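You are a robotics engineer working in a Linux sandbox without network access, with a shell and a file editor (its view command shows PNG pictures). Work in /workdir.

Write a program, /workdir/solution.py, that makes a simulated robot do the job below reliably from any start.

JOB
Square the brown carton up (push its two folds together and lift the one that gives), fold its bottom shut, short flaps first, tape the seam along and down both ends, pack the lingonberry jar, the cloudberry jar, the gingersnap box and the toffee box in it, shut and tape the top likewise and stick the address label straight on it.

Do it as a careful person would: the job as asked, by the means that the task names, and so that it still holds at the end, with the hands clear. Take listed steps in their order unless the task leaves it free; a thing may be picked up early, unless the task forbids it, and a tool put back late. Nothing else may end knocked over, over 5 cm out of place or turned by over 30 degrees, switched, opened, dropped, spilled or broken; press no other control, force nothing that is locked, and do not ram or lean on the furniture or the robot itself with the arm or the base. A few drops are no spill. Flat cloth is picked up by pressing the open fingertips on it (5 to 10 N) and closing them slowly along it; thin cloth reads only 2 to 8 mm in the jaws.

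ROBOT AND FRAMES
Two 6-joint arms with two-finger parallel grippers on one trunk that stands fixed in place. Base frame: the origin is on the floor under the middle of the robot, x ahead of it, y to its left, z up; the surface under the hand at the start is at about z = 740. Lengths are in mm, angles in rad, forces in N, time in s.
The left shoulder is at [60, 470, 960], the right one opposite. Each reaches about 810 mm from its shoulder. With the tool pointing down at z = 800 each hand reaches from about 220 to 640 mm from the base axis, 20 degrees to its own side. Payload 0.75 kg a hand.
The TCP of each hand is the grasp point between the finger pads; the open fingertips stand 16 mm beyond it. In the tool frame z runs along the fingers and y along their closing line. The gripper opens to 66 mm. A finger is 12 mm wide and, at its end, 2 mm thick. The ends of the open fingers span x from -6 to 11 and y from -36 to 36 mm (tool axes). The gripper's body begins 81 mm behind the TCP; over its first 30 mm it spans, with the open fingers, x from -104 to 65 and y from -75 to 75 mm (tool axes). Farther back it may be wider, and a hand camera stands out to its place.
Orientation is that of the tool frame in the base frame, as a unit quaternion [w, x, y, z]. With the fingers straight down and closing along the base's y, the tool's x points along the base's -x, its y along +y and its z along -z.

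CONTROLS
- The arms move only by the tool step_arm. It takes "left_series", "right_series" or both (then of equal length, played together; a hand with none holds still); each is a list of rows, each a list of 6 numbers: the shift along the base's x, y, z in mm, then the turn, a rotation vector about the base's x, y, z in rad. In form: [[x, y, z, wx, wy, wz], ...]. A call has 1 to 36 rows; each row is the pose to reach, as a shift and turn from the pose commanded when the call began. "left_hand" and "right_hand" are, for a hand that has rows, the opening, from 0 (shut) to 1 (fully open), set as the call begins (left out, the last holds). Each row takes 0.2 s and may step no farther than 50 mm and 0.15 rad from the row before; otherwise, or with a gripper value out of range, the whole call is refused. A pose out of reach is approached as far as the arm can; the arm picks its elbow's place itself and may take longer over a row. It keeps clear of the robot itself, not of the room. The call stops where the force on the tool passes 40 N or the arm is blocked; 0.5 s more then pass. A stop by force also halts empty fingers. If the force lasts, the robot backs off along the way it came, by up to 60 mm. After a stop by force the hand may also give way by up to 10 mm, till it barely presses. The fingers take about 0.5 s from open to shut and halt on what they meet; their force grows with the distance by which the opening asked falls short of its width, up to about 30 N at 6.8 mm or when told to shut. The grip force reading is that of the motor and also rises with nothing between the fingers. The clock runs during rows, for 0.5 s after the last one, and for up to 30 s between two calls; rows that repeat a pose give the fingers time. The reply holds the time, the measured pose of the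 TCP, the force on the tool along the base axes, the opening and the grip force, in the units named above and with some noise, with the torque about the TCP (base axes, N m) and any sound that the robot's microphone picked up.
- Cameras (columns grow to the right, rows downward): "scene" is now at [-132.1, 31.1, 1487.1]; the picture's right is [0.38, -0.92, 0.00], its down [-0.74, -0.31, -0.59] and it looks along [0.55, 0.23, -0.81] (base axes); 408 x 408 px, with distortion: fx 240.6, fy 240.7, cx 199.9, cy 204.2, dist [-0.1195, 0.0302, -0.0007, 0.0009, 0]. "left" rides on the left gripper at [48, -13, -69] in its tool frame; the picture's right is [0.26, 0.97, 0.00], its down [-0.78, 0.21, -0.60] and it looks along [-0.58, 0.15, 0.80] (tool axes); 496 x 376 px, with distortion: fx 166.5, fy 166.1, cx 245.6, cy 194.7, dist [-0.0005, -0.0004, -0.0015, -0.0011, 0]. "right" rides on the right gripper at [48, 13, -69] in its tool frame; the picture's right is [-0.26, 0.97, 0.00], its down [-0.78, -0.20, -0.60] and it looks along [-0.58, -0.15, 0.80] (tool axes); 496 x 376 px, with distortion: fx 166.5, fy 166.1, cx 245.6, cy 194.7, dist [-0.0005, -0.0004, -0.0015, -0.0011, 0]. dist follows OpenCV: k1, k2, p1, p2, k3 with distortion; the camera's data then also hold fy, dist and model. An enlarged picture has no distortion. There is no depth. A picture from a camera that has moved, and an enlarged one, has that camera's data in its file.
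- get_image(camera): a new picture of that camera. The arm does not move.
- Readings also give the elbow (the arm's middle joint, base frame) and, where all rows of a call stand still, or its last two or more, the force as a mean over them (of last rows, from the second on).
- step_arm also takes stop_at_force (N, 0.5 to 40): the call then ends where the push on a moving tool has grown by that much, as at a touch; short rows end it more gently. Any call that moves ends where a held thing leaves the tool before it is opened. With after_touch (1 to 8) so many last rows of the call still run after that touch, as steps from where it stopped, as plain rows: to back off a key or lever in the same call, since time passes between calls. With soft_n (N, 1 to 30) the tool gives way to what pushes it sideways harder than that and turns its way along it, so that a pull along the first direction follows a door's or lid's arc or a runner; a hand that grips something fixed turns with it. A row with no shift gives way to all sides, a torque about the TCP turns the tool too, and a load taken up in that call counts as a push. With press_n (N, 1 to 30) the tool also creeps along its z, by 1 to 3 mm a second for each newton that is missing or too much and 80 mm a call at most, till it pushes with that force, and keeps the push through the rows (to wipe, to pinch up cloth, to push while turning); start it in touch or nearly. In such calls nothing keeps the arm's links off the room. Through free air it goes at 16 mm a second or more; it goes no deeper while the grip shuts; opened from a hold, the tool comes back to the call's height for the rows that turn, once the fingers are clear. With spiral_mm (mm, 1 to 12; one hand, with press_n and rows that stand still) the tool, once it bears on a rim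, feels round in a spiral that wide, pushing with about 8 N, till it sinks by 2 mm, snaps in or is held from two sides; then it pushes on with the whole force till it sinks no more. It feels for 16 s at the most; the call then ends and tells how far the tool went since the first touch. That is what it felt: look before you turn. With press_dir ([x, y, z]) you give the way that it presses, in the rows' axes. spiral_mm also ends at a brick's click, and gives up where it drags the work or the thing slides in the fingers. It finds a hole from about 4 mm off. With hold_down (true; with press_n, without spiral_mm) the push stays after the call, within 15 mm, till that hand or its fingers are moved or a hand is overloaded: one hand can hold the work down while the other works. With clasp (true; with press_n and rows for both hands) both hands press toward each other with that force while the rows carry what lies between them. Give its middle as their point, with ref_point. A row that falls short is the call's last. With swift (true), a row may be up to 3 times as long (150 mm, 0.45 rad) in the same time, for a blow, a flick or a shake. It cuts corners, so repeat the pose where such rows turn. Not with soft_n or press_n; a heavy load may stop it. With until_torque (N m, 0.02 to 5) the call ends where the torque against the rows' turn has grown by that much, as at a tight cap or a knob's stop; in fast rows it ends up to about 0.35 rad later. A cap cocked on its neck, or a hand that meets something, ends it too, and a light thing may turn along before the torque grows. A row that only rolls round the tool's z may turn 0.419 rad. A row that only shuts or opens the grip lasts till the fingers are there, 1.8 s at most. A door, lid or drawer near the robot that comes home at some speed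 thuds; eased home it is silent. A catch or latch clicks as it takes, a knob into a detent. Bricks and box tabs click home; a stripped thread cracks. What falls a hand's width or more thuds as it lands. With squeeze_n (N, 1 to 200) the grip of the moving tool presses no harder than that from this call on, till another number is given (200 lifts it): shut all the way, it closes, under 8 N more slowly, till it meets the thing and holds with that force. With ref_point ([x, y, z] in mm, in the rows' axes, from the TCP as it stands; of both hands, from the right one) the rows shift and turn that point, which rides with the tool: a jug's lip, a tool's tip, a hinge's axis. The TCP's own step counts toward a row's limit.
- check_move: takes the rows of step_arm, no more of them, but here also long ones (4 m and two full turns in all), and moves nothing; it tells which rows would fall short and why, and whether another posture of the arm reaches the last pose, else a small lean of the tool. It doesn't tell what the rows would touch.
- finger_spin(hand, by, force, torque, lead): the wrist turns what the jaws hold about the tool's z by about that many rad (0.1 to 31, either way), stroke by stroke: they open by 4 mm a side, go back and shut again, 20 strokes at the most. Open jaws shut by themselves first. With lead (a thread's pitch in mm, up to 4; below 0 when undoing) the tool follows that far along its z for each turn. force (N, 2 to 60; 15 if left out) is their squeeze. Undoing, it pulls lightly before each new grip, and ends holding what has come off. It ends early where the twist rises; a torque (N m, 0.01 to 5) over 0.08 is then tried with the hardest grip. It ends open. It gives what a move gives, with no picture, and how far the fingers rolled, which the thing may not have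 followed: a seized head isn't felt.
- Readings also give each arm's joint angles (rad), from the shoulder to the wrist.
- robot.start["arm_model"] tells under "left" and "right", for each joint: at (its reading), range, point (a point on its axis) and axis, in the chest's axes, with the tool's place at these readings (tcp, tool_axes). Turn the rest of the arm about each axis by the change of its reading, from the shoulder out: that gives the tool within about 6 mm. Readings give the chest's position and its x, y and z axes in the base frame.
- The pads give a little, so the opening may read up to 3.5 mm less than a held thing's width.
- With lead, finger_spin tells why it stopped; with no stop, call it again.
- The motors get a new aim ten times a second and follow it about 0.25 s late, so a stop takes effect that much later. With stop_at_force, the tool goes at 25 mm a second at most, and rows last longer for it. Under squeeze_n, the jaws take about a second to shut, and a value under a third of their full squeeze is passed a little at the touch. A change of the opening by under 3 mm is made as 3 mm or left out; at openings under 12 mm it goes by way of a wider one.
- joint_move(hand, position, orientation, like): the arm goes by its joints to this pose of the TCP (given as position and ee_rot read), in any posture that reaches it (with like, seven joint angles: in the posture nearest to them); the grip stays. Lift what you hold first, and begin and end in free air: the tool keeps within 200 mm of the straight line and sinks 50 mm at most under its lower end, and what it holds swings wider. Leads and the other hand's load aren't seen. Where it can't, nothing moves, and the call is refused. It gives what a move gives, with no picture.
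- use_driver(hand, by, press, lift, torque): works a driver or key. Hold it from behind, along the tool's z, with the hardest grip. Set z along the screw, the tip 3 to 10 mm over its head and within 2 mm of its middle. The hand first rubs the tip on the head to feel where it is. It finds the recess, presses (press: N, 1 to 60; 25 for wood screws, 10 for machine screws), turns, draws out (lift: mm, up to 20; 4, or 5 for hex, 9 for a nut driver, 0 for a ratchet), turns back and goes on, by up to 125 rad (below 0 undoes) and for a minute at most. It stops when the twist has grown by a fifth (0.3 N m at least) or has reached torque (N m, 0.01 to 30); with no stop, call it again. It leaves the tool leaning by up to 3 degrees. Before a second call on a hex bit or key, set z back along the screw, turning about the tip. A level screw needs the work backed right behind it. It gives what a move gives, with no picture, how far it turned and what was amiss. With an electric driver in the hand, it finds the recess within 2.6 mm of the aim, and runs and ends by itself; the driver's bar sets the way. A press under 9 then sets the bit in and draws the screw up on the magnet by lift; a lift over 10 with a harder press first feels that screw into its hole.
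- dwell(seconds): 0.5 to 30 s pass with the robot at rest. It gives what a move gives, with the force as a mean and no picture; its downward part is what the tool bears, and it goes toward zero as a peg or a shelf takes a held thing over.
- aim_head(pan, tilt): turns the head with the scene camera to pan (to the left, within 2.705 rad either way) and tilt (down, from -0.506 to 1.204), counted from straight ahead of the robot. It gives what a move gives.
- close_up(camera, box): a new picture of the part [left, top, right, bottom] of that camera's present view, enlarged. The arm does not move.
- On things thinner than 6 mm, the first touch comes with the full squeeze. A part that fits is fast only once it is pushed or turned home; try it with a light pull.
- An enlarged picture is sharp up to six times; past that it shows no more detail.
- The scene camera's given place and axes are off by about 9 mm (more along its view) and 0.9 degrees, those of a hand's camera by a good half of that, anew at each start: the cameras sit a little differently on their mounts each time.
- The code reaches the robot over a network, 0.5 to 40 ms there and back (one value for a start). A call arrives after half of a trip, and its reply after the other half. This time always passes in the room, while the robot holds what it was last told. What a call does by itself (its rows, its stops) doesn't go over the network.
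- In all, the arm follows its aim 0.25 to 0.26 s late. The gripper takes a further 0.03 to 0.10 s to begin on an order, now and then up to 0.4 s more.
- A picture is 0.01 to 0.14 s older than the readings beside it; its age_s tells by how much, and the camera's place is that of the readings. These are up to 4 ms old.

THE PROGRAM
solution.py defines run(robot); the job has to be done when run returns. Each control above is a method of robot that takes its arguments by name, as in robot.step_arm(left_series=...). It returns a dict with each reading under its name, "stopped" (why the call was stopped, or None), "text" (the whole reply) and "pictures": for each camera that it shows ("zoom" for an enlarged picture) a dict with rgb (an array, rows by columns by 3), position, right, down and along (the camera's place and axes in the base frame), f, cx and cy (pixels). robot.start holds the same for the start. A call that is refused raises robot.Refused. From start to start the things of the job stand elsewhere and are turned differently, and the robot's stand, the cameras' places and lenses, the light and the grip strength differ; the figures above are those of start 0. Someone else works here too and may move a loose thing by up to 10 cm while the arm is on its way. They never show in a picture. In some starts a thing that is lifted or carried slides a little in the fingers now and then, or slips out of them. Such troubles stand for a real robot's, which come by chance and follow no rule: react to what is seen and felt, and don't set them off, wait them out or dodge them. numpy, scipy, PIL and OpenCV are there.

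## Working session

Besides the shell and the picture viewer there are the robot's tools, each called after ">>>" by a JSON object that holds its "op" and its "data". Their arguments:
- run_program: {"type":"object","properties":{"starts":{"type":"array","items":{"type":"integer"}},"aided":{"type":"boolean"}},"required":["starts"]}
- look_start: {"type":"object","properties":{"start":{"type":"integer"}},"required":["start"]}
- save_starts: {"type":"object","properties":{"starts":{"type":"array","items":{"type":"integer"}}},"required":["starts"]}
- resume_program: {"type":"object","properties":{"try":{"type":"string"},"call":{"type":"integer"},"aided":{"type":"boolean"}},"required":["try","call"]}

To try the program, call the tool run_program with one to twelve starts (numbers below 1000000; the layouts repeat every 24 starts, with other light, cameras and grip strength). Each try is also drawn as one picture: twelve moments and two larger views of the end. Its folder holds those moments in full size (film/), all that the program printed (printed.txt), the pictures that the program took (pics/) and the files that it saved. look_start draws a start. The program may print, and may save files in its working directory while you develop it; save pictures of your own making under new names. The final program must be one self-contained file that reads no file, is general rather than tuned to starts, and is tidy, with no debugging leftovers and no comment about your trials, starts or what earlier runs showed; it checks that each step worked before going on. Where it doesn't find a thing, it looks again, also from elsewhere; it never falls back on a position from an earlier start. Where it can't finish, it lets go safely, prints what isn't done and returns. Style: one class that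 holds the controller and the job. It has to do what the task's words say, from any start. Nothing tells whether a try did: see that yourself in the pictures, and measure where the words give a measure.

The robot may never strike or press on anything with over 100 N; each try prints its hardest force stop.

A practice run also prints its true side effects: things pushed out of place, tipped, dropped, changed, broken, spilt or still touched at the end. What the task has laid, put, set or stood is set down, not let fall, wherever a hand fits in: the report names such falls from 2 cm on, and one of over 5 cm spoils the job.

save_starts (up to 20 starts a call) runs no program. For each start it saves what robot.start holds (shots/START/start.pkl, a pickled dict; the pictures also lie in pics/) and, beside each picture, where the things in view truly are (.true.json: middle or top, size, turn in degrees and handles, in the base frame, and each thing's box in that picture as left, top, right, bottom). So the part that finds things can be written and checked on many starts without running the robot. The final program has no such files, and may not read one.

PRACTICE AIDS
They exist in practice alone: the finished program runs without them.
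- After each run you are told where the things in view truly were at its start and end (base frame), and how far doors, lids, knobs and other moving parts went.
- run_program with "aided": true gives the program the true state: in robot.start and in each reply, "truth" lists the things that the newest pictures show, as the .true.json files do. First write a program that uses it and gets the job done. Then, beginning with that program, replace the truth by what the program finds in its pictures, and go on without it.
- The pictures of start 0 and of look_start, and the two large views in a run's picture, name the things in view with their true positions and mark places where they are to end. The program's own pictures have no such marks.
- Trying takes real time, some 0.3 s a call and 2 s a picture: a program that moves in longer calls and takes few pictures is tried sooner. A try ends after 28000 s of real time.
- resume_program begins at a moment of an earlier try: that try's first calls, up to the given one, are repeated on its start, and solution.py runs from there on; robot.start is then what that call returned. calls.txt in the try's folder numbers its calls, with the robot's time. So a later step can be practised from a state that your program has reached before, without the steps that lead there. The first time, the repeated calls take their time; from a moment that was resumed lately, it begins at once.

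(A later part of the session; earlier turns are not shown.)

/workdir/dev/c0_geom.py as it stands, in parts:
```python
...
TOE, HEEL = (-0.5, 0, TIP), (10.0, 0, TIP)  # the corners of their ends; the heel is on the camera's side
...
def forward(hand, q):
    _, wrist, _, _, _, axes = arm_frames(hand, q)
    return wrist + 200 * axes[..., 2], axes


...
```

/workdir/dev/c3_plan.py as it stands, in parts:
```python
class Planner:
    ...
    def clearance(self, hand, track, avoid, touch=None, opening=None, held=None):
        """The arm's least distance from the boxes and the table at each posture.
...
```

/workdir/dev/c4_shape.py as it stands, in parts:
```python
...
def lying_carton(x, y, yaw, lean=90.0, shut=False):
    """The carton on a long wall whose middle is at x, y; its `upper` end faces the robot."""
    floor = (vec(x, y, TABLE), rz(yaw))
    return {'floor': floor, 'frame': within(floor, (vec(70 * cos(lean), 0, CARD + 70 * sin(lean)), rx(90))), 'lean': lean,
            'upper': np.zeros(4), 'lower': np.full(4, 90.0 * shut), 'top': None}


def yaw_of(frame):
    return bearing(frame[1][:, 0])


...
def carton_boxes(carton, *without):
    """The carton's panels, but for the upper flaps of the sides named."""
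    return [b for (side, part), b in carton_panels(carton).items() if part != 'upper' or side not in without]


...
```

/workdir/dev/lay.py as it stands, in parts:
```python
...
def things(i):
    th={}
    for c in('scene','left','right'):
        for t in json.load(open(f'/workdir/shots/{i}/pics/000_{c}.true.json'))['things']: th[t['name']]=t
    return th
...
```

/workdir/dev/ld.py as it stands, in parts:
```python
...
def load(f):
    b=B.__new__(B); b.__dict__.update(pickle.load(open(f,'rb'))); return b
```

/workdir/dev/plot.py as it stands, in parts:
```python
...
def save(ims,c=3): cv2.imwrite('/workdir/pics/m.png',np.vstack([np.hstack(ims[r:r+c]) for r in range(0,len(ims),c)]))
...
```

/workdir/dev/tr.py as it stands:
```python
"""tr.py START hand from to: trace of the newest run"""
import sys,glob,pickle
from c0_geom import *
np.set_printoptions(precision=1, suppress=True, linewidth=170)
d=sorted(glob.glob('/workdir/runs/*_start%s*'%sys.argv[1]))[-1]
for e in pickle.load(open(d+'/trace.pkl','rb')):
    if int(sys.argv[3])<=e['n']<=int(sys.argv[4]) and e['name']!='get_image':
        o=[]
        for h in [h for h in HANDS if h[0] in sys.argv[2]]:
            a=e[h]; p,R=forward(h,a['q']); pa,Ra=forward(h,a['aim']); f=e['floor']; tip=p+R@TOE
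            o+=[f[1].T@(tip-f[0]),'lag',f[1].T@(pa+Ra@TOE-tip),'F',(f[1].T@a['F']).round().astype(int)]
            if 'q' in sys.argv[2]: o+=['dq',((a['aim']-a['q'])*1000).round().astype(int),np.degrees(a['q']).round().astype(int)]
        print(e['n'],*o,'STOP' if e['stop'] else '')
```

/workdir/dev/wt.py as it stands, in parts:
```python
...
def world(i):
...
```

```bash
cd /workdir/dev; cat c1_motion.py; cat c3_plan.py
```

```text
class Motion:
    SAG = vec(0, -3.9, -1.8, -12, -3, 0) / 1000           # rad for each N m of the arm's weight
    RUB = vec(2.4, 9.0, 8.3, 2.8, 4.1, 3.1) / 1000        # rad that a joint trails its command
    GIVE = vec(4, 4, 6, 37, 37, 60) / 1000                # rad for each N m of a load
    RUB_LOADED = vec(0, 1.5, 0, 0, 0, 0) / 1000           # and more for each N m

    def init_motion(self, robot):
        self.robot = robot
        self.reading = robot.start
        self.joint_error = {h: np.zeros(6) for h in HANDS}
        self.mount_error = {c: np.zeros(6) for c in HANDS + ('scene',)}
        self.aim, self.sent, self.slack, self.trim = {}, {}, {}, {}
        self.grasp = None
        self.opening = {h: 66.0 for h in HANDS}
        self.held = {h: [] for h in HANDS}
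        self.world, self.things, self.wood = {}, {}, {}
        for hand in HANDS:
            self.restart(hand)
            self.resync(hand)

    # ------------------------------------------------------------------ arms

    def call(self, name, **arguments):
        reply = getattr(self.robot, name)(**arguments)
        if 'left_position' in reply:
            self.reading = reply
        return reply

    def heard(self):
        return ' '.join(line for line in self.reading['text'].splitlines() if line.startswith('heard'))

    def read_joints(self, hand):
        return np.delete(np.array(self.reading[hand + '_joint angles'], float), 2)

    def joints(self, hand):
        return self.read_joints(hand) + self.joint_error[hand]

    def pose(self, hand):
        return forward(hand, self.joints(hand))

    def aimed(self, hand):
        return forward(hand, self.aim[hand])

    def width(self, hand):
        return self.reading[hand + '_gripper_width']

    def restart(self, hand):
        """Take the arm's present pose as the commanded one."""
        self.aim[hand] = self.joints(hand)
        self.sent[hand] = self.read_joints(hand)
        self.slack[hand] = np.zeros(6)
        self.trim[hand] = np.zeros(6)

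    def resync(self, hand):
        """In free air: reckon the commanded pose anew from the reading."""
        self.aim[hand] = self.joints(hand)
        self.trim[hand] = np.zeros(6)
        self.sent[hand] = self.order(hand, self.aim[hand])

    def order(self, hand, q):
        """The joint command that brings the soft, rubbing joints to the true angles q."""
        self.slack[hand] = np.clip(self.slack[hand] + (q - self.aim[hand]) / 0.002, -1, 1)
        self.trim[hand] = self.trim[hand] * np.exp(-np.abs(q - self.aim[hand]) / 0.08)
        self.aim[hand] = q
        weight = arm_weight(hand, q)
        order = q - self.joint_error[hand] + self.SAG * weight + self.trim[hand]
        if hand == 'right' and self.grasp is not None:
            order = order + self.GIVE * joint_torques(*joint_axes(hand, q), within(forward(hand, q), self.grasp)[0], 3.0 * UP)
        return order + self.slack[hand] * (self.RUB + self.RUB_LOADED * np.abs(weight))

    def send(self, orders, grips=None, **options):
        """Play lists of joint commands; says whether the arms went through without a stop."""
        hands = list(orders)
        self.opening.update(grips or {})
        last = {h: self.sent[h] for h in hands}
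        rows = []
        for step in zip(*orders.values()):
            step = dict(zip(hands, step))
            parts = max(self.row_count(h, last[h], step[h]) for h in hands)
            rows += [{h: last[h] + (step[h] - last[h]) * (k + 1) / parts for h in hands} for k in range(parts)]
            last = step
        while rows:
            series = {h: [] for h in hands}
            begin = {h: forward(h, self.sent[h]) for h in hands}
            count = 0
            for row in rows[:36]:
                poses = {h: forward(h, row[h]) for h in hands}
                turns = {h: turn_of(poses[h][1] @ begin[h][1].T) for h in hands}
                if max(np.linalg.norm(t) for t in turns.values()) > 2.8:
                    break
                for h in hands:
                    series[h].append([float(v) for v in (*(poses[h][0] - begin[h][0]), *turns[h])])
                count += 1
            arguments = {h + '_series': series[h] for h in hands}
            arguments.update({h + '_hand': float(np.clip(w / 66.0, 0, 1)) for h, w in (grips or {}).items()})
            if self.call('step_arm', **arguments, **options)['stopped']:
                for h in hands:
                    self.restart(h)
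                return False
            self.sent.update(rows[count - 1])
            rows = rows[count:]
            if any(f'{h} hand out of reach' in self.reading['text'] and np.abs(self.sent[h] - self.read_joints(h)).max() > 0.1 for h in hands):
                for h in hands:
                    self.resync(h)
                return False
        return True

    @staticmethod
    def row_count(hand, q0, q1):
        p, r = forward(hand, np.linspace(q0, q1, 7))
        turns = turn_of(r[1:] @ np.swapaxes(r[:-1], 1, 2))
        return max(1, math.ceil(6 * max(np.linalg.norm(np.diff(p, axis=0), axis=1).max() / 46,
                                        np.linalg.norm(turns, axis=1).max() / 0.138)))

    def play(self, tracks, grips=None, rest=0, **options):
        """Play lists of true joint angles, one list a hand; the shorter list waits at its end."""
        length = max(len(t) for t in tracks.values()) + rest
        return self.send({h: [self.order(h, t[min(i, len(t) - 1)]) for i in range(length)] for h, t in tracks.items()}, grips, **options)

    def leap(self, hand, q):
        """Go by the joints, which is the only sure way through the straight wrist."""
        order = self.order(hand, q)
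        position, axes = forward(hand, order)
        try:
            stopped = self.call('joint_move', hand=hand, position=position.tolist(), like=np.insert(order, 2, 0).tolist(),
                                orientation=np.roll(Rotation.from_matrix(axes).as_quat(), 1).tolist())['stopped']
        except self.robot.Refused:
            stopped = True
        self.sent[hand] = order
        if stopped or np.abs(self.joints(hand) - q).max() > 0.15:
            self.resync(hand)
            return False
        return True

    def trace(self, paths, stride=20.0, swing=0.09):
        """Joint tracks along straight lines through poses (position, axes), the hands in step."""
        tracks = {}
        for hand, poses in subdivide({h: [self.aimed(h), *p] for h, p in paths.items()}, stride, swing).items():
            track, room = inverse(hand, *poses, np.sign(self.aim[hand][4]))
            if room[1:].min() < min(-11, room[0] - 1) or np.abs(np.diff(track, axis=0)).max() > 1.2:
                raise Failed(f'the {hand} hand cannot reach {np.round(paths[hand][-1][0])}')
            tracks[hand] = list(track[1:])
        return tracks

    def follow(self, paths, stride=20.0, swing=0.09, grips=None, **options):
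        return self.play(self.trace(paths, stride, swing), grips, **options)

    def move(self, hand, position, axes=None, grip=None, **options):
        axes = self.aimed(hand)[1] if axes is None else axes
        return self.follow({hand: [(position, axes)]}, grips=None if grip is None else {hand: grip}, **options)

    def shift(self, hand, by, **options):
        return self.move(hand, self.aimed(hand)[0] + by, **options)

    def grip(self, grips, rows=3, **options):
        return self.send({h: [self.sent[h]] * rows for h in grips}, grips, **options)

    def lag(self, hand):
        """How far the TCP is behind its aim."""
        return self.aimed(hand)[0] - self.pose(hand)[0]

    def take_in(self, hand, part):
        """In free air: put a part of the lag down to the commanded pose, which is known only by reckoning."""
        position, axes = forward(hand, self.sent[hand])
        self.sent[hand] = inverse(hand, position - part * self.lag(hand), axes, np.sign(self.sent[hand][4]))[0]

    def settle(self, *hands, within=1.5):
        """In free air: take out what is left between aim and reading."""
        for _ in range(2):
            orders = {}
            for h in hands:
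                miss = self.aim[h] - self.joints(h)
                if np.linalg.norm(self.lag(h)) > within or np.abs(miss).max() > 0.015 * within:
                    moving = np.abs(miss) > 0.002
                    self.trim[h] = self.trim[h] + np.where(moving, 0.8 * miss, 0)
                    self.slack[h] = np.where(moving, np.sign(miss), self.slack[h])
                    orders[h] = list(np.linspace(self.sent[h], self.order(h, self.aim[h]), 5)[1:])
            if orders:
                self.send(orders)

    # --------------------------------------------------------------- cameras

    def corrected(self, camera, picture, q=None, joint_error=None, mount=None):
        """A picture with its camera's true place."""
        mount = self.mount_error[camera] if mount is None else mount
        if camera == 'scene':
            axes = np.column_stack([picture['right'], picture['down'], picture['along']])
            return displaced(picture, picture['position'] + axes @ mount[:3], axes @ turn(mount[3:]) @ axes.T)
        q = self.read_joints(camera) if q is None else q
        joint_error = self.joint_error[camera] if joint_error is None else joint_error
        (p0, r0), (p1, r1) = forward(camera, q), forward(camera, q + joint_error)
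        return displaced(picture, p1 + r1 @ (r0.T @ (picture['position'] - p0) + mount[:3]), r1 @ turn(mount[3:]) @ r0.T)

    def picture(self, camera):
        return self.call('get_image', camera=camera)['pictures'][camera]

    def enlarged(self, camera, box):
        return self.call('close_up', camera=camera, box=[int(round(v)) for v in box])['pictures']['zoom']


class Planner:
    BODY = [block((-300, -640, 0), (178, 640, 838))] + [block((-90, y - 110, 800), (135, y + 110, 1000)) for y in (-470, 470)]
    PALM = [block((-38, -76, -101), (19, 76, -76)), block((-115, -22, -141), (-38, 22, -95)),
            block((19, -30, -92), (65, 30, -72)), block((-32, -38, -137), (24, 38, -101)),
            block((-28, -30, -225), (28, 30, -137))]
    PALM_SKIN = skin(PALM, 26)
    FOREARM = skin([block((-30, -32, -28), (290, 32, 28))], 45)

    # -------------------------------------------------------------- planning

    @staticmethod
    def finger_points(opening):
        """Points on the fingers, and which of them belong to the tips."""
        points = []
        for z in (16, 4, -8, -21, -34, -48, -62, -76):
            low, high = np.interp(z, (-57, 16), (-27, -2)), np.interp(z, (-57, 16), (27, 11))
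            for y in (opening / 2, min(76, opening / 2 + 3 + 0.466 * (16 - z))):
                points += [(x, s * y, z) for x in (low, high) for s in (1, -1)]
        points = np.array(points)
        return points, points[:, 2] > -25

    def arm_boxes(self, hand, q, opening=None, held=None):
        elbow, _, upper, fore, _, _ = arm_frames(hand, q)
        half = (self.opening[hand] if opening is None else opening) / 2
        fingers = [block((-13, -half - 14, -10), (16, half + 14, 16)), block((-27, -half - 38, -76), (27, half + 38, -10))]
        return (placed(forward(hand, q), self.PALM + fingers + (self.held[hand] if held is None else held))
                + placed((elbow, fore), [block((-35, -35, -32), (300, 35, 32))])
                + placed((shoulder_of(hand), upper), [block((-35, -50, 0), (80, 50, 330))]))

    def obstacles(self, *without):
        return self.BODY + [b for name, boxes in self.world.items() if name not in without for b in boxes]

    def clearance(self, hand, track, avoid, touch=None, opening=None, held=None):
        """The arm's least distance from the boxes and the table at each posture.
        With `touch`, the fingertips and what they hold may meet those boxes and the table."""
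        elbow, wrist, upper, fore, _, axes = arm_frames(hand, np.asarray(track))
        ahead = np.cross(upper[..., 1], UP)
        fingers, tips = self.finger_points(self.opening[hand] if opening is None else opening)
        held = self.held[hand] if held is None else held
        ends = np.concatenate([fingers[tips]] + ([skin(held, 24)] if held else []))
        turned = np.swapaxes(axes, 1, 2)
        origin = (wrist + 200 * axes[..., 2])[:, None]
        body = origin + np.concatenate([fingers[~tips], self.PALM_SKIN]) @ turned
        ends = origin + ends @ turned
        forearm = elbow[:, None] + self.FOREARM @ np.swapaxes(fore, 1, 2)
        strict = avoid + list(touch or ())
        least = np.min([gaps(body, strict), gaps(forearm, strict), body[..., 2].min(axis=1) - TABLE,
                        gaps(ends, avoid), np.einsum('ij,ij->i', wrist - shoulder_of(hand), ahead) - 70], axis=0)
        if hand == 'right' and self.grasp is not None:      # the gun would swivel in a steep hand
            least = np.minimum(least, 300 * (0.66 - np.abs(axes[:, 2, 2])))
        return least if touch is not None else np.minimum(least, ends[..., 2].min(axis=1) - TABLE)

    def rate(self, paths, avoid, touch=None, openings=None, held=None, beat=-np.inf, bends=None):
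        """How well the hands can follow their poses: the least room (mm) to limits and obstacles, and the tracks."""
        openings, held, score, tracks = openings or {}, held or {}, 40.0, {}
        options = {}
        for hand, poses in subdivide(paths, 30, 0.17).items():
            options[hand] = []
            for bend in (bends[hand],) if bends else (1, -1):
                track, room = inverse(hand, *poses, bend)
                room = room.min() - 60 * max(0.0, np.abs(np.diff(track, axis=0)).max() - 0.5) - 4 * (bend < 0)
                options[hand].append((room, bend, track))
            score = min(score, max(options[hand])[0])
        for hand, found in options.items():
            if score <= beat:
                return score, None
            tracks[hand] = max(found)[2]
            score = min(score, self.clearance(hand, tracks[hand], avoid, touch, openings.get(hand), held.get(hand)).min())
        if len(tracks) == 2 and score > beat:
            for k in np.unique(np.linspace(0, len(tracks['left']) - 1, 6).astype(int)):
                right = self.arm_boxes('right', tracks['right'][k], openings.get('right'), held.get('right'))
                score = min(score, 12 + self.clearance('left', tracks['left'][k:k + 1], [], right, openings.get('left'), []).min())
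        return score, tracks

    def choose(self, variants, avoid, touch=None, enough=20.0, beat=-np.inf, **options):
        """The best of (key, paths) pairs, or the first with enough room: its room, key, paths and tracks.
        Hands that don't depend on each other come with their own (key, path) pairs; a tuple holds groups of variants."""
        best = (beat, None, None, None)
        if isinstance(variants, tuple):
            for group in variants:
                if best[0] < enough:
                    best = max(best, self.choose(group, avoid, touch, enough, best[0], **options), key=lambda b: b[0])
            return best
        if isinstance(variants, dict):
            found = {}
            for hand, own in variants.items():
                found[hand] = self.choose(((key, {hand: path}) for key, path in own), avoid, touch, enough, beat, **options)
                if found[hand][2] is None:
                    return best
            variants = [({h: f[1] for h, f in found.items()}, {h: f[2][h] for h, f in found.items()})]
        for key, paths in variants:
            score, tracks = self.rate(paths, avoid, touch, beat=best[0] + 0.5, **options)
            if score > best[0] + 0.5:
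                best = (score, key, paths, tracks)
                if score >= enough:
                    break
        return best

    def free_way(self, hand, goal, avoid, opening):
        """Postures from the arm's present one to `goal` between which it is clear of everything."""
        for options in ((28, 1.5, 0), (16, 1.5, 0), (22, 4, 250), (12, 8, 400), (6, 14, 800)):
            way = self.search_way(hand, goal, avoid, opening, *options)
            if way is not None:
                return way
        raise Failed(f'the {hand} arm finds no free way')

    def search_way(self, hand, goal, avoid, opening, margin, give, tries):
        start = self.aim[hand]
        ends = self.clearance(hand, [start, goal], avoid, opening=opening)
        ends = np.minimum(np.maximum(ends - give, np.minimum(ends - 1.5, 1)), margin)
        tips = forward(hand, np.array([start, goal]))[0]

        def clear(a, b):
            way = np.linspace(a, b, 2 + int(np.abs((b - a) * (1.3, 1.3, 1, 0.5, 0.6, 0.4)).sum() / 0.04))
            away = np.linalg.norm(forward(hand, way)[0][:, None] - tips, axis=2)
            need = np.minimum((ends + np.maximum(away - 15, 0) * margin / 200).min(axis=1), margin)
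            for part in (slice(None, None, 5), slice(None)):
                if (self.clearance(hand, way[part], avoid, opening=opening) < need[part]).any():
                    return False
            return True

        def exits(q):
            """Postures just above or behind one."""
            pose, found = forward(hand, q), [q]
            for up, back in ((50, 0), (0, 60), (60, 60), (130, 0), (130, 90), (220, 40)):
                near, room = inverse(hand, *raised(backed(pose, back), up), np.sign(q[4]))
                if room > 0 and np.abs(near - q).max() < 1.2:
                    found.append(near)
            found += [q + vec(0, -lift, 0, 0, 0, 0) for lift in (0.2, 0.45, 0.8) if q[1] - lift > -1.2]
            return [e for e in found if e is q or clear(q, e)]

        def length(way):
            return np.abs(np.diff(way, axis=0) * (1.3, 1.3, 1, 0.5, 0.6, 0.5)).max(axis=1).sum() + 0.03 * len(way)

        def nearest(tree, q):
            return tree[np.argmin(np.linalg.norm((np.array([branch[-1] for branch in tree]) - q) * (1.3, 1.3, 1, 0.5, 0.6, 0.4), axis=1))]

        if clear(start, goal):
            return [goal]
        first, last = exits(start), exits(goal)
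        for way in sorted(([start, a, b, goal] for a in first for b in last), key=length):
            if clear(way[1], way[2]):
                return way[1:]
        random = np.random.default_rng(tries)
        trees = [[start, q] for q in first], [[goal, q] for q in last]
        for attempt in range(tries):
            own, other = trees[attempt % 2], trees[1 - attempt % 2]
            target = (start + goal) / 2 + vec(0, -0.35, -0.2, 0, 0, 0) + random.normal(size=6) * (0.5, 0.35, 0.45, 1, 0.9, 0.6)
            target = np.clip(target, JOINT_RANGE[:, 0] + 0.2, JOINT_RANGE[:, 1] - 0.2)
            branch = nearest(own, target)
            q = branch[-1] + (target - branch[-1]) * min(1, 0.6 / length([branch[-1], target]))
            if clear(branch[-1], q):
                own.append(branch + [q])
                if clear(q, nearest(other, q)[-1]):
                    way = (own[-1] + nearest(other, q)[::-1])[::1 - 2 * (attempt % 2)]
                    kept = [0]
                    while kept[-1] < len(way) - 1:
                        kept.append(next(k for k in range(len(way) - 1, 0, -1) if k == kept[-1] + 1 or clear(way[kept[-1]], way[k])))
                    return [way[k] for k in kept[1:]]
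        return None

    def sweep(self, hand, way, pace):
        """A track through postures, easing in and out."""
        way = np.array([self.aim[hand], *way])
        fine = np.concatenate([way[:1]] + [np.linspace(a, b, 25)[1:] for a, b in zip(way, way[1:])])
        p, r = forward(hand, fine)
        steps = np.max([np.linalg.norm(np.diff(p, axis=0), axis=1) / 42, np.abs(np.diff(fine, axis=0)).max(axis=1) / 0.14,
                        np.linalg.norm(turn_of(r[1:] @ np.swapaxes(r[:-1], 1, 2)), axis=1) / 0.125], axis=0)
        rows = np.r_[0, np.cumsum(steps + 1e-6)] / pace
        marks = np.r_[np.linspace(0, rows[-1], math.ceil(rows[-1]) + 1)[1:-1], rows[-1] - min(0.3, rows[-1] / 3), rows[-1]]
        return list(np.column_stack([np.interp(marks, rows, fine[:, j]) for j in range(6)]))

    def travel(self, goals, grips=None, pace=1.0, without=()):
        """Go to joint angles through free air, both arms at once where they keep clear of each other."""
        grips, avoid = grips or {}, self.obstacles(*without)
        widths = {**self.opening, **grips}
        if len(goals) == 2:
            tracks = {h: self.sweep(h, self.free_way(h, q, avoid, widths[h]), pace) for h, q in goals.items()}
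            pairs = [[t[min(k, len(t) - 1)] for t in (tracks['left'], tracks['right'])]
                     for k in range(max(len(t) for t in tracks.values()))]
            apart = [self.clearance('left', [a], self.arm_boxes('right', b), opening=66)[0] for a, b in pairs]
            bent = all(np.abs(np.array(t)[:, 4]).min() > 0.1 for t in tracks.values())
            if bent and min(apart) >= min(25, apart[0] - 2, apart[-1] - 2) and self.play(tracks, grips):
                return self.arrive(*goals)
        for hand in sorted(goals, key=lambda h: SIDE[h] * forward(h, goals[h])[0][1]):
            others = avoid + self.arm_boxes(OTHER[hand], self.aim[OTHER[hand]])
            for _ in range(3):
                track = self.sweep(hand, self.free_way(hand, goals[hand], others, widths[hand]), pace)
                if self.swing(hand, track, {hand: grips[hand]} if hand in grips else None):
                    break
                self.resync(hand)
            else:
                raise Failed(f'the {hand} arm does not get through')
            self.arrive(hand)

    def swing(self, hand, track, grips):
        for straight, part in itertools.groupby(track[:-1], key=lambda q: abs(q[4]) < 0.22):
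            part = list(part)
            after = track[[q is part[-1] for q in track].index(True) + 1]
            if straight and after[4] * self.aim[hand][4] < 0:
                if not self.leap(hand, after):
                    return False
            elif after is not track[-1]:
                if not self.play({hand: part}, grips):
                    return False
            else:
                return self.play({hand: part + [after]}, grips)
        return self.play({hand: track[-1:]}, grips)

    def arrive(self, *hands):
        for hand in hands:
            if not self.held[hand]:
                self.take_in(hand, 0.8 if np.linalg.norm(self.lag(hand)) > 3 else 0.25)

    def posture(self, hand, pose):
        (q, room), (flipped, other) = inverse(hand, *pose, 1), inverse(hand, *pose, -1)
        if max(room, other) < 0:
            raise Failed(f'the {hand} hand cannot reach {np.round(pose[0])}')
        return q if room > 0 else flipped

    def park(self, *hands, pace=1.0):
        goals = {h: self.posture(h, (vec(300, -520 * SIDE[h], 1090), DOWN)) for h in hands}
        goals = {h: q for h, q in goals.items() if np.abs(q - self.aim[h]).max() > 0.05}
        self.travel(goals, pace=pace)
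```

```bash
cd /workdir/dev; cat wt.py; cat ld.py py; ./py <<'EOF'
import pickle
d='/workdir/runs/077_start133/'
b=load(d+'cal.pkl'); T=pickle.load(open(d+'trace.pkl','rb'))
for n in (63,66,70):
    e=[e for e in T if e['n']==n][0]; q=e['left']['q']
    print(n,{k:round(b.clearance('left',[q],v,None,0,[])[0]) for k,v in b.world.items() if k!='carton'}, {k:round(b.clearance('left',[q],[b.BODY[0]],v,0,[])[0]) for k,v in b.world.items() if k!='carton'})
    p,R=forward('left',q); print(p+R@TOE,p+R@HEEL)
print({k:(v[0],round(yaw_of(v))) for k,v in b.things.items()})
EOF
```

```text
"""truth worlds for offline planning"""
import runpy,sys,json,pickle,glob,subprocess
import numpy as np
src=''.join(open(f).read() for f in sorted(glob.glob('/workdir/dev/c[0-9]*.py')))
import re
exec(compile(src,'src','exec'))
np.set_printoptions(precision=1, suppress=True, linewidth=170)
Off=type('Off',tuple(globals()[c] for c in re.findall(r'^class (\w+):',src,re.M)[::-1]),{})
LEAF={0:(175,116,318,117),1:(241,96,385,83),2:(185,92,325,71),3:(218,71,362,50),4:(215,94,357,80),5:(216,85,357,86),6:(218,64,358,80),7:(234,104,378,84),8:(233,55,372,90),9:(215,87,357,89),10:(210,107,348,81),11:(184,105,322,122),12:(172,100,307,128),13:(255,103,395,77),14:(176,52,318,75),15:(217,113,355,96),16:(253,88,394,98),17:(215,107,355,103),18:(162,81,302,63),19:(166,85,306,104),20:(230,78,370,80),21:(250,52,395,53),22:(235,82,376,101),23:(172,65,312,78)}
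def truth(i):
    th={}
    for c in('scene','left','right'):
        for t in json.load(open(f'/workdir/shots/{i}/pics/000_{c}.true.json'))['things']: th[t['name'].replace('brown carton ','').replace('brown ','')]=t
    f=glob.glob(f'/workdir/runs/*_start{96+i}/survey.pkl')
    if f: th.update(pickle.load(open(f[0],'rb'))['truth'])
    return th
def world(i):
    T=truth(i); b=Off(); b.world={}; b.things={}; b.wood={}; b.grasp=None; b.opening=dict.fromkeys(HANDS,66.); b.held={h:[] for h in HANDS}; b.T=T
    fr=lambda t:(vec(*t['centre']),rz(t['yaw']))
    b.set_thing('board',fr(T['preserve board']))
    for k in ITEMS: b.set_thing(k,fr(T[k]))
    l=T['address label']; b.set_thing('label',fr(l))
    c=T.get('carton') or {'centre':[T['inside top']['centre'][0]+45,T['inside top']['centre'][1],742],'yaw':T['inside top']['yaw']}; b.c0=c
    g=T.get('blue tape gun') or {'centre':[c['centre'][0]+25,c['centre'][1]-365,769],'yaw':5}; b.gun=fr(g); b.set_thing('gun',b.gun)
    if i in LEAF:
        u=LEAF[i]; p,q=vec(900-3*u[1],700-3*u[0],TABLE),vec(900-3*u[3],700-3*u[2],TABLE)
    else: p,q=vec(c['centre'][0]+235,c['centre'][1]+170,TABLE),vec(c['centre'][0]+235,c['centre'][1]-250,TABLE)
    b.world['leaflet']=placed(((p+q)/2,rz(bearing(q-p))@rx(-15)),[block((-215,0,0),(215,20,280))])
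    return b
def diag(b,paths,touch=None,openings={},held={},without=()):
    out=[]; tr={}
    for h,poses in subdivide(paths,30,.17).items():
        o=[inverse(h,*poses,bd) for bd in(1,-1)]; k=int(o[1][1].min()-4>o[0][1].min()); q,room=o[k]; tr[h]=q; j=room.argmin()
        s='%s%s room %.0f@%d/%d q%s'%(h[0],'+-'[k],room.min(),j,len(room),np.degrees(q[j]).round().astype(int))
        for n,bx in [('body',b.BODY),('table',[])]+[(n,v) for n,v in b.world.items() if n not in without]:
            c=b.clearance(h,q,bx,[] if touch is not None else None,openings.get(h),held.get(h))
            t=b.clearance(h,q,[],[] if touch is not None else None,openings.get(h),held.get(h))
            if c.min()<20 and (n=='table' or c.min()<t.min()): s+=' %s %.0f@%d'%(n[:6],c.min(),c.argmin())
        if touch: c=b.clearance(h,q,[],touch,openings.get(h),held.get(h)); s+=' touch %.0f@%d'%(c.min(),c.argmin())
        out.append(s)
    if len(tr)==2:
        c=[b.clearance('left',[tr['left'][k]],[],b.arm_boxes('right',tr['right'][k],openings.get('right'),held.get('right')),openings.get('left'),[])[0] for k in range(len(tr['left']))]
        out.append('arms %.0f@%d'%(min(c),np.argmin(c)))
    return ' | '.join(out)
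"""load(state) -> a controller without a robot"""
import runpy,pickle,types,numpy as np
G=runpy.run_path('/workdir/solution.py'); globals().update({k:v for k,v in G.items() if not k.startswith('__')})
def load(f):
    b=B.__new__(B); b.__dict__.update(pickle.load(open(f,'rb'))); return b
#!/bin/bash
# py: runs stdin with the dev folder on the path
cd /workdir/dev; (echo "from ld import *"; cat) | OMP_NUM_THREADS=1 python3 - "$@"
63 {'gap': 9, 'gun': 9, 'label': 9, 'leaflet': 9, 'tub': 9, 'gingersnap box': 8, 'toffee box': 9, 'lingonberry jar': 9, 'cloudberry jar': 9, 'board': 9} {'gap': 50, 'gun': 50, 'label': 50, 'leaflet': 50, 'tub': 50, 'gingersnap box': 8, 'toffee box': 50, 'lingonberry jar': 50, 'cloudberry jar': 13, 'board': 43}
[403.  -89.7 754.2] [396.1 -83.  749.9]
66 {'gap': 7, 'gun': 7, 'label': 7, 'leaflet': 7, 'tub': 7, 'gingersnap box': 7, 'toffee box': 7, 'lingonberry jar': 7, 'cloudberry jar': 7, 'board': 7} {'gap': 48, 'gun': 48, 'label': 48, 'leaflet': 48, 'tub': 48, 'gingersnap box': 9, 'toffee box': 48, 'lingonberry jar': 48, 'cloudberry jar': 11, 'board': 40}
[403.8 -91.  751.8] [396.9 -84.4 747.5]
70 {'gap': 7, 'gun': 7, 'label': 7, 'leaflet': 7, 'tub': 7, 'gingersnap box': 7, 'toffee box': 7, 'lingonberry jar': 7, 'cloudberry jar': 7, 'board': 7} {'gap': 48, 'gun': 48, 'label': 48, 'leaflet': 48, 'tub': 48, 'gingersnap box': 18, 'toffee box': 48, 'lingonberry jar': 48, 'cloudberry jar': 20, 'board': 42}
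[ 404.4 -105.   752.1] [397.5 -98.3 747.8]
{'carton': (array([ 348.1, -202.1,  740. ]), -83), 'gun': (array([ 378.5, -569. ,  769. ]), 11), 'label': (array([500.9, 107.8, 815. ]), -87), 'leaflet': (array([ 620.1, -258. ,  740. ]), -78), 'tub': (array([ 629.3, -773.8,  740. ]), 0), 'gingersnap box': (array([387.5,   7.7, 768. ]), 94), 'toffee box': (array([378.9, 117.2, 765.5]), -85), 'lingonberry jar': (array([293. , 110.5, 781. ]), 0), 'cloudberry jar': (array([301.6,   1. , 781. ]), 0), 'board': (array([339.3,  58.7, 744. ]), -85)}
```

```bash
cd /workdir/dev; ls ../runs/077_start133/*.png ../runs/077_start136/*.png; cat mont.py | head -30; cat sn.sh
```

```text
../runs/077_start133/film.png
../runs/077_start133/s046_carton.png
../runs/077_start133/s060_carton.png
../runs/077_start133/s086_up.png
../runs/077_start133/s092_carton.png
../runs/077_start133/s106_carton.png
../runs/077_start136/film.png
../runs/077_start136/s046_carton.png
../runs/077_start136/s067_carton.png
../runs/077_start136/s100_up.png
../runs/077_start136/s109_carton.png
../runs/077_start136/s124_carton.png
../runs/077_start136/s158_up.png
../runs/077_start136/s167_carton.png
import sys,glob
from PIL import Image, ImageDraw
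# usage: mont.py run cols size ids...
run=sorted(glob.glob('/workdir/runs/*'))[-1] if sys.argv[1]=='L' else glob.glob('/workdir/runs/%s_*'%sys.argv[1].zfill(3))[0] if '/' not in sys.argv[1] else sys.argv[1]
cols=int(sys.argv[2]); size=int(sys.argv[3])
fs=[]
for a in sys.argv[4:]:
    if a=='all': fs+=[f for f in sorted(glob.glob(run+'/pics/*.png')) if '/000_' not in f]
    elif a=='film': fs+=sorted(glob.glob(run+'/film/*.png'))
    elif '-' in a and '*' not in a:
        lo,hi=map(int,a.split('-')); fs+=[f for f in sorted(glob.glob(run+'/pics/*.png')) if lo<=int(f.split('/')[-1].split('_')[0])<=hi]
    elif a.isdigit(): fs+=sorted(glob.glob(run+'/pics/%03d_*.png'%int(a)))
    else: fs+=sorted(glob.glob(run+'/'+a))
ims=[Image.open(f).convert('RGB') for f in fs]
ims=[i.resize((size,int(i.height*size/i.width)),Image.LANCZOS) for i in ims]
rows=(len(ims)+cols-1)//cols
hs=[max(i.height for i in ims[r*cols:(r+1)*cols]) for r in range(rows)]
W=Image.new('RGB',(size*min(cols,len(ims)),sum(hs)))
for k,(i,f) in enumerate(zip(ims,fs)):
    ImageDraw.Draw(i).text((3,3),f.split('/')[-1][:-4],fill=(0,255,0))
    W.paste(i,(size*(k%cols),sum(hs[:k//cols])))
W.save('/workdir/pics/m.png'); print(W.size,len(ims))
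#!/bin/bash
# sn.sh [run]: montage of the snaps of the last run
python3 /workdir/dev/mont.py ${1:-L} ${2:-4} ${3:-400} 's[0-9]*.png'
```

```bash
cd /workdir/dev; python3 - <<'EOF'
from PIL import Image
fs=['077_start133/s060_carton','077_start133/s086_up','077_start136/s067_carton','077_start136/s100_up']
W=Image.new('RGB',(1200,1200))
for k,f in enumerate(fs): W.paste(Image.open('/workdir/runs/'+f+'.png').resize((600,600),Image.LANCZOS),(600*(k%2),600*(k//2)))
W.resize((1000,1000)).save('/workdir/pics/m.png')
EOF
python3 tr.py 136 lq 68 82
```

```text
68 [-685.6 -235.8  331.5] lag [-1.2  0.4  2.5] F [-2  5  1] dq [-13 -27  14  11 -30  -2] [-11 -20 105  -1  97 -12] 
69 [-685.2 -235.6  331.5] lag [-1.6  0.2  2.5] F [-2  6  1] dq [-13 -27  14   9 -30  -2] [-11 -20 105  -1  97 -12] 
70 [-685.1 -235.8  332. ] lag [-1.7  0.4  2. ] F [-3  5  0] dq [-13 -25  14   9 -30  -2] [-11 -20 105  -1  97 -12] 
71 [-118.9  -26.3   62.7] lag [ 0.7  1.3 -3.4] F [2 3 4] dq [-11  -5  33  45 -40 -30] [ 55  56  48  18  62 -56] 
72 [-115.   -23.4   28.8] lag [-0.6 -1.6 -2.5] F [-11 -10   4] dq [-10 -15  48  48 -39 -30] [ 56  60  47  19  59 -57] 
73 [-114.1  -23.6   12.8] lag [-1.5 -1.4 -1.6] F [-13 -13   5] dq [-11 -16  47  47 -34 -33] [ 56  62  47  19  57 -57] 
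74 [-113.4  -22.5   13.1] lag [-2.2 -2.5 -3.3] F [-5 -5  3] dq [-11 -13  47  48 -30 -32] [ 56  62  47  19  57 -57] 
75 [-113.4  -22.5   13.1] lag [-2.2 -2.5 -3.3] F [-5 -4  4] dq [-11 -13  47  48 -30 -32] [ 56  62  47  19  57 -57] 
76 [-113.4  -22.5   13.1] lag [-2.2 -2.5 -3.3] F [-4 -5  4] dq [-11 -13  47  48 -30 -32] [ 56  62  47  19  57 -57] 
77 [-113.7  -22.8   11.8] lag [-1.9 -2.2 -2.1] F [-6 -5  4] dq [-11 -15  47  48 -30 -32] [ 56  62  47  19  57 -57] 
78 [-113.5  -22.6   12.2] lag [-2.1 -2.4 -2.4] F [ -9 -10   4] dq [-11 -15  48  48 -30 -32] [ 56  62  47  19  57 -57] 
79 [-113.4  -22.4   12.2] lag [-2.2 -2.6 -2.5] F [-8 -9  4] dq [-11 -15  48  48 -29 -32] [ 56  62  47  19  57 -57] 
80 [-113.5  -22.6   11.6] lag [-2.1 -2.4 -1.7] F [-9 -9  3] dq [-11 -16  48  48 -29 -32] [ 56  62  47  19  57 -57] 
81 [-99.  -23.6   9.9] lag [-1.  -1.4  0. ] F [-17 -17   3] dq [-11 -23  58  51 -39 -31] [ 57  66  40  18  60 -55] 
82 [-98.6 -23.2  10.6] lag [-1.4 -1.8 -0.7] F [-17 -17   2] dq [-11 -23  60  51 -39 -31] [ 57  66  39  18  60 -55] 
```

View /workdir/pics/m.png

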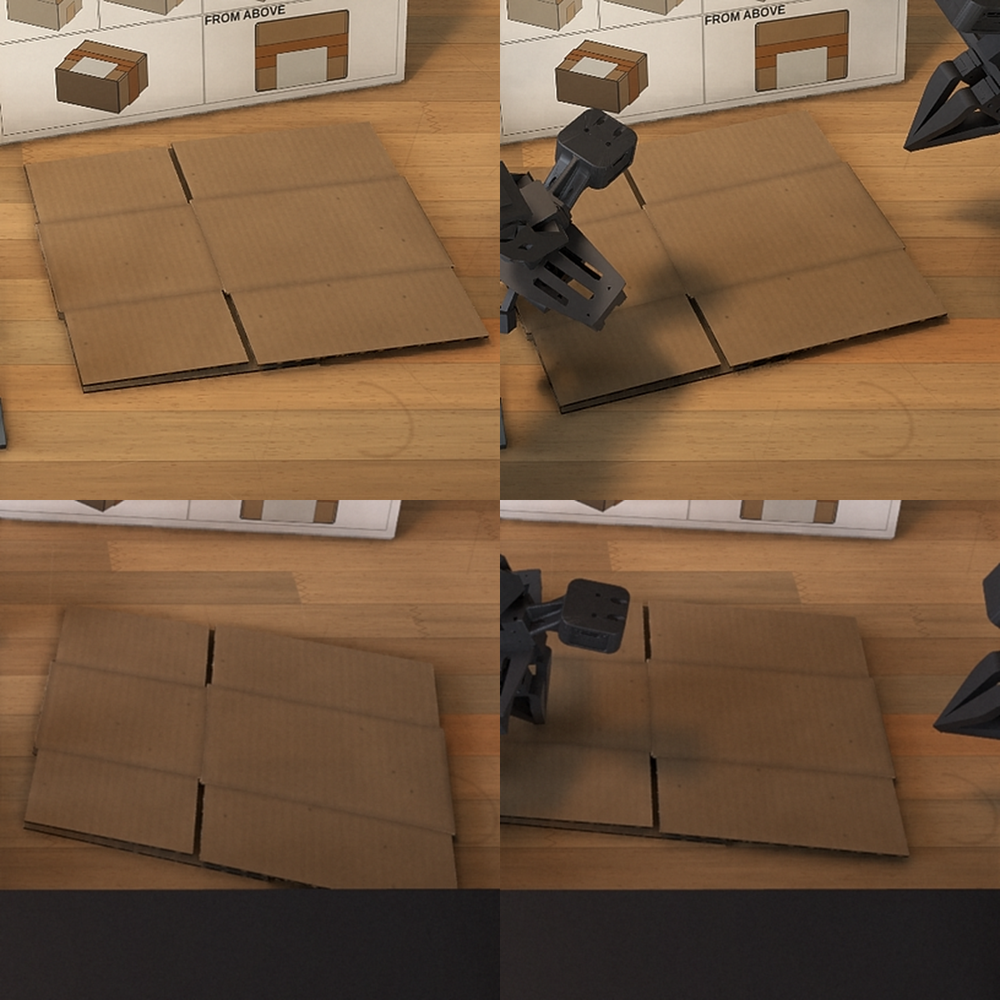

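```bash
cd /workdir/dev; cat > top.py <<'EOF'
from wt import *
from PIL import Image, ImageDraw
def draw(b,extra=(),S=0.42,title=''):
    W,H=int(1300*S),int(700*S); im=Image.new('RGB',(W,H),'white'); d=ImageDraw.Draw(im)
    P=lambda p:((550-p[1])*S,(800-p[0])*S)
    for x in range(200,800,100): d.line([P((x,550)),P((x,-750))],fill=(230,230,230)); d.text(P((x,550)),str(x),fill='gray')
    for y in range(-700,550,100): d.line([P((100,y)),P((800,y))],fill=(230,230,230)); d.text(P((125,y)),str(y),fill='gray')
    d.line([P((178,550)),P((178,-750))],fill='black')
    def box(bx,c):
        p,r,h=bx; pts=np.array([p+r@(h*s) for s in itertools.product((-1,1),repeat=3)])[:,:2]
        hull=cv2.convexHull(pts.astype(np.float32))[:,0]; d.polygon([P(q) for q in hull],outline=c)
    for n,v in b.world.items():
        for bx in v: box(bx,{'carton':'brown','gun':'blue','leaflet':'green','label':'red'}.get(n,'black'))
    for v,c in extra:
        for bx in v: box(bx,c)
    d.text((40,5),title,fill='black'); return im
def sheet(ims,cols=2):
    w,h=ims[0].size; W=Image.new('RGB',(w*cols,h*((len(ims)+cols-1)//cols)),'white')
    for k,i in enumerate(ims): W.paste(i,(w*(k%cols),h*(k//cols)))
    W.save('/workdir/pics/m.png')
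if __name__=='__main__':
    ims=[]
    for i in map(int,sys.argv[1:]):
        b=world(i); b.world['carton']=carton_boxes(lying_carton(*b.c0['centre'][:2],b.c0['yaw'],2)); ims.append(draw(b,title=str(i)))
    sheet(ims)
EOF
python3 top.py 7 8 10 13 15 16 17 21
```

```text
(no output)
```

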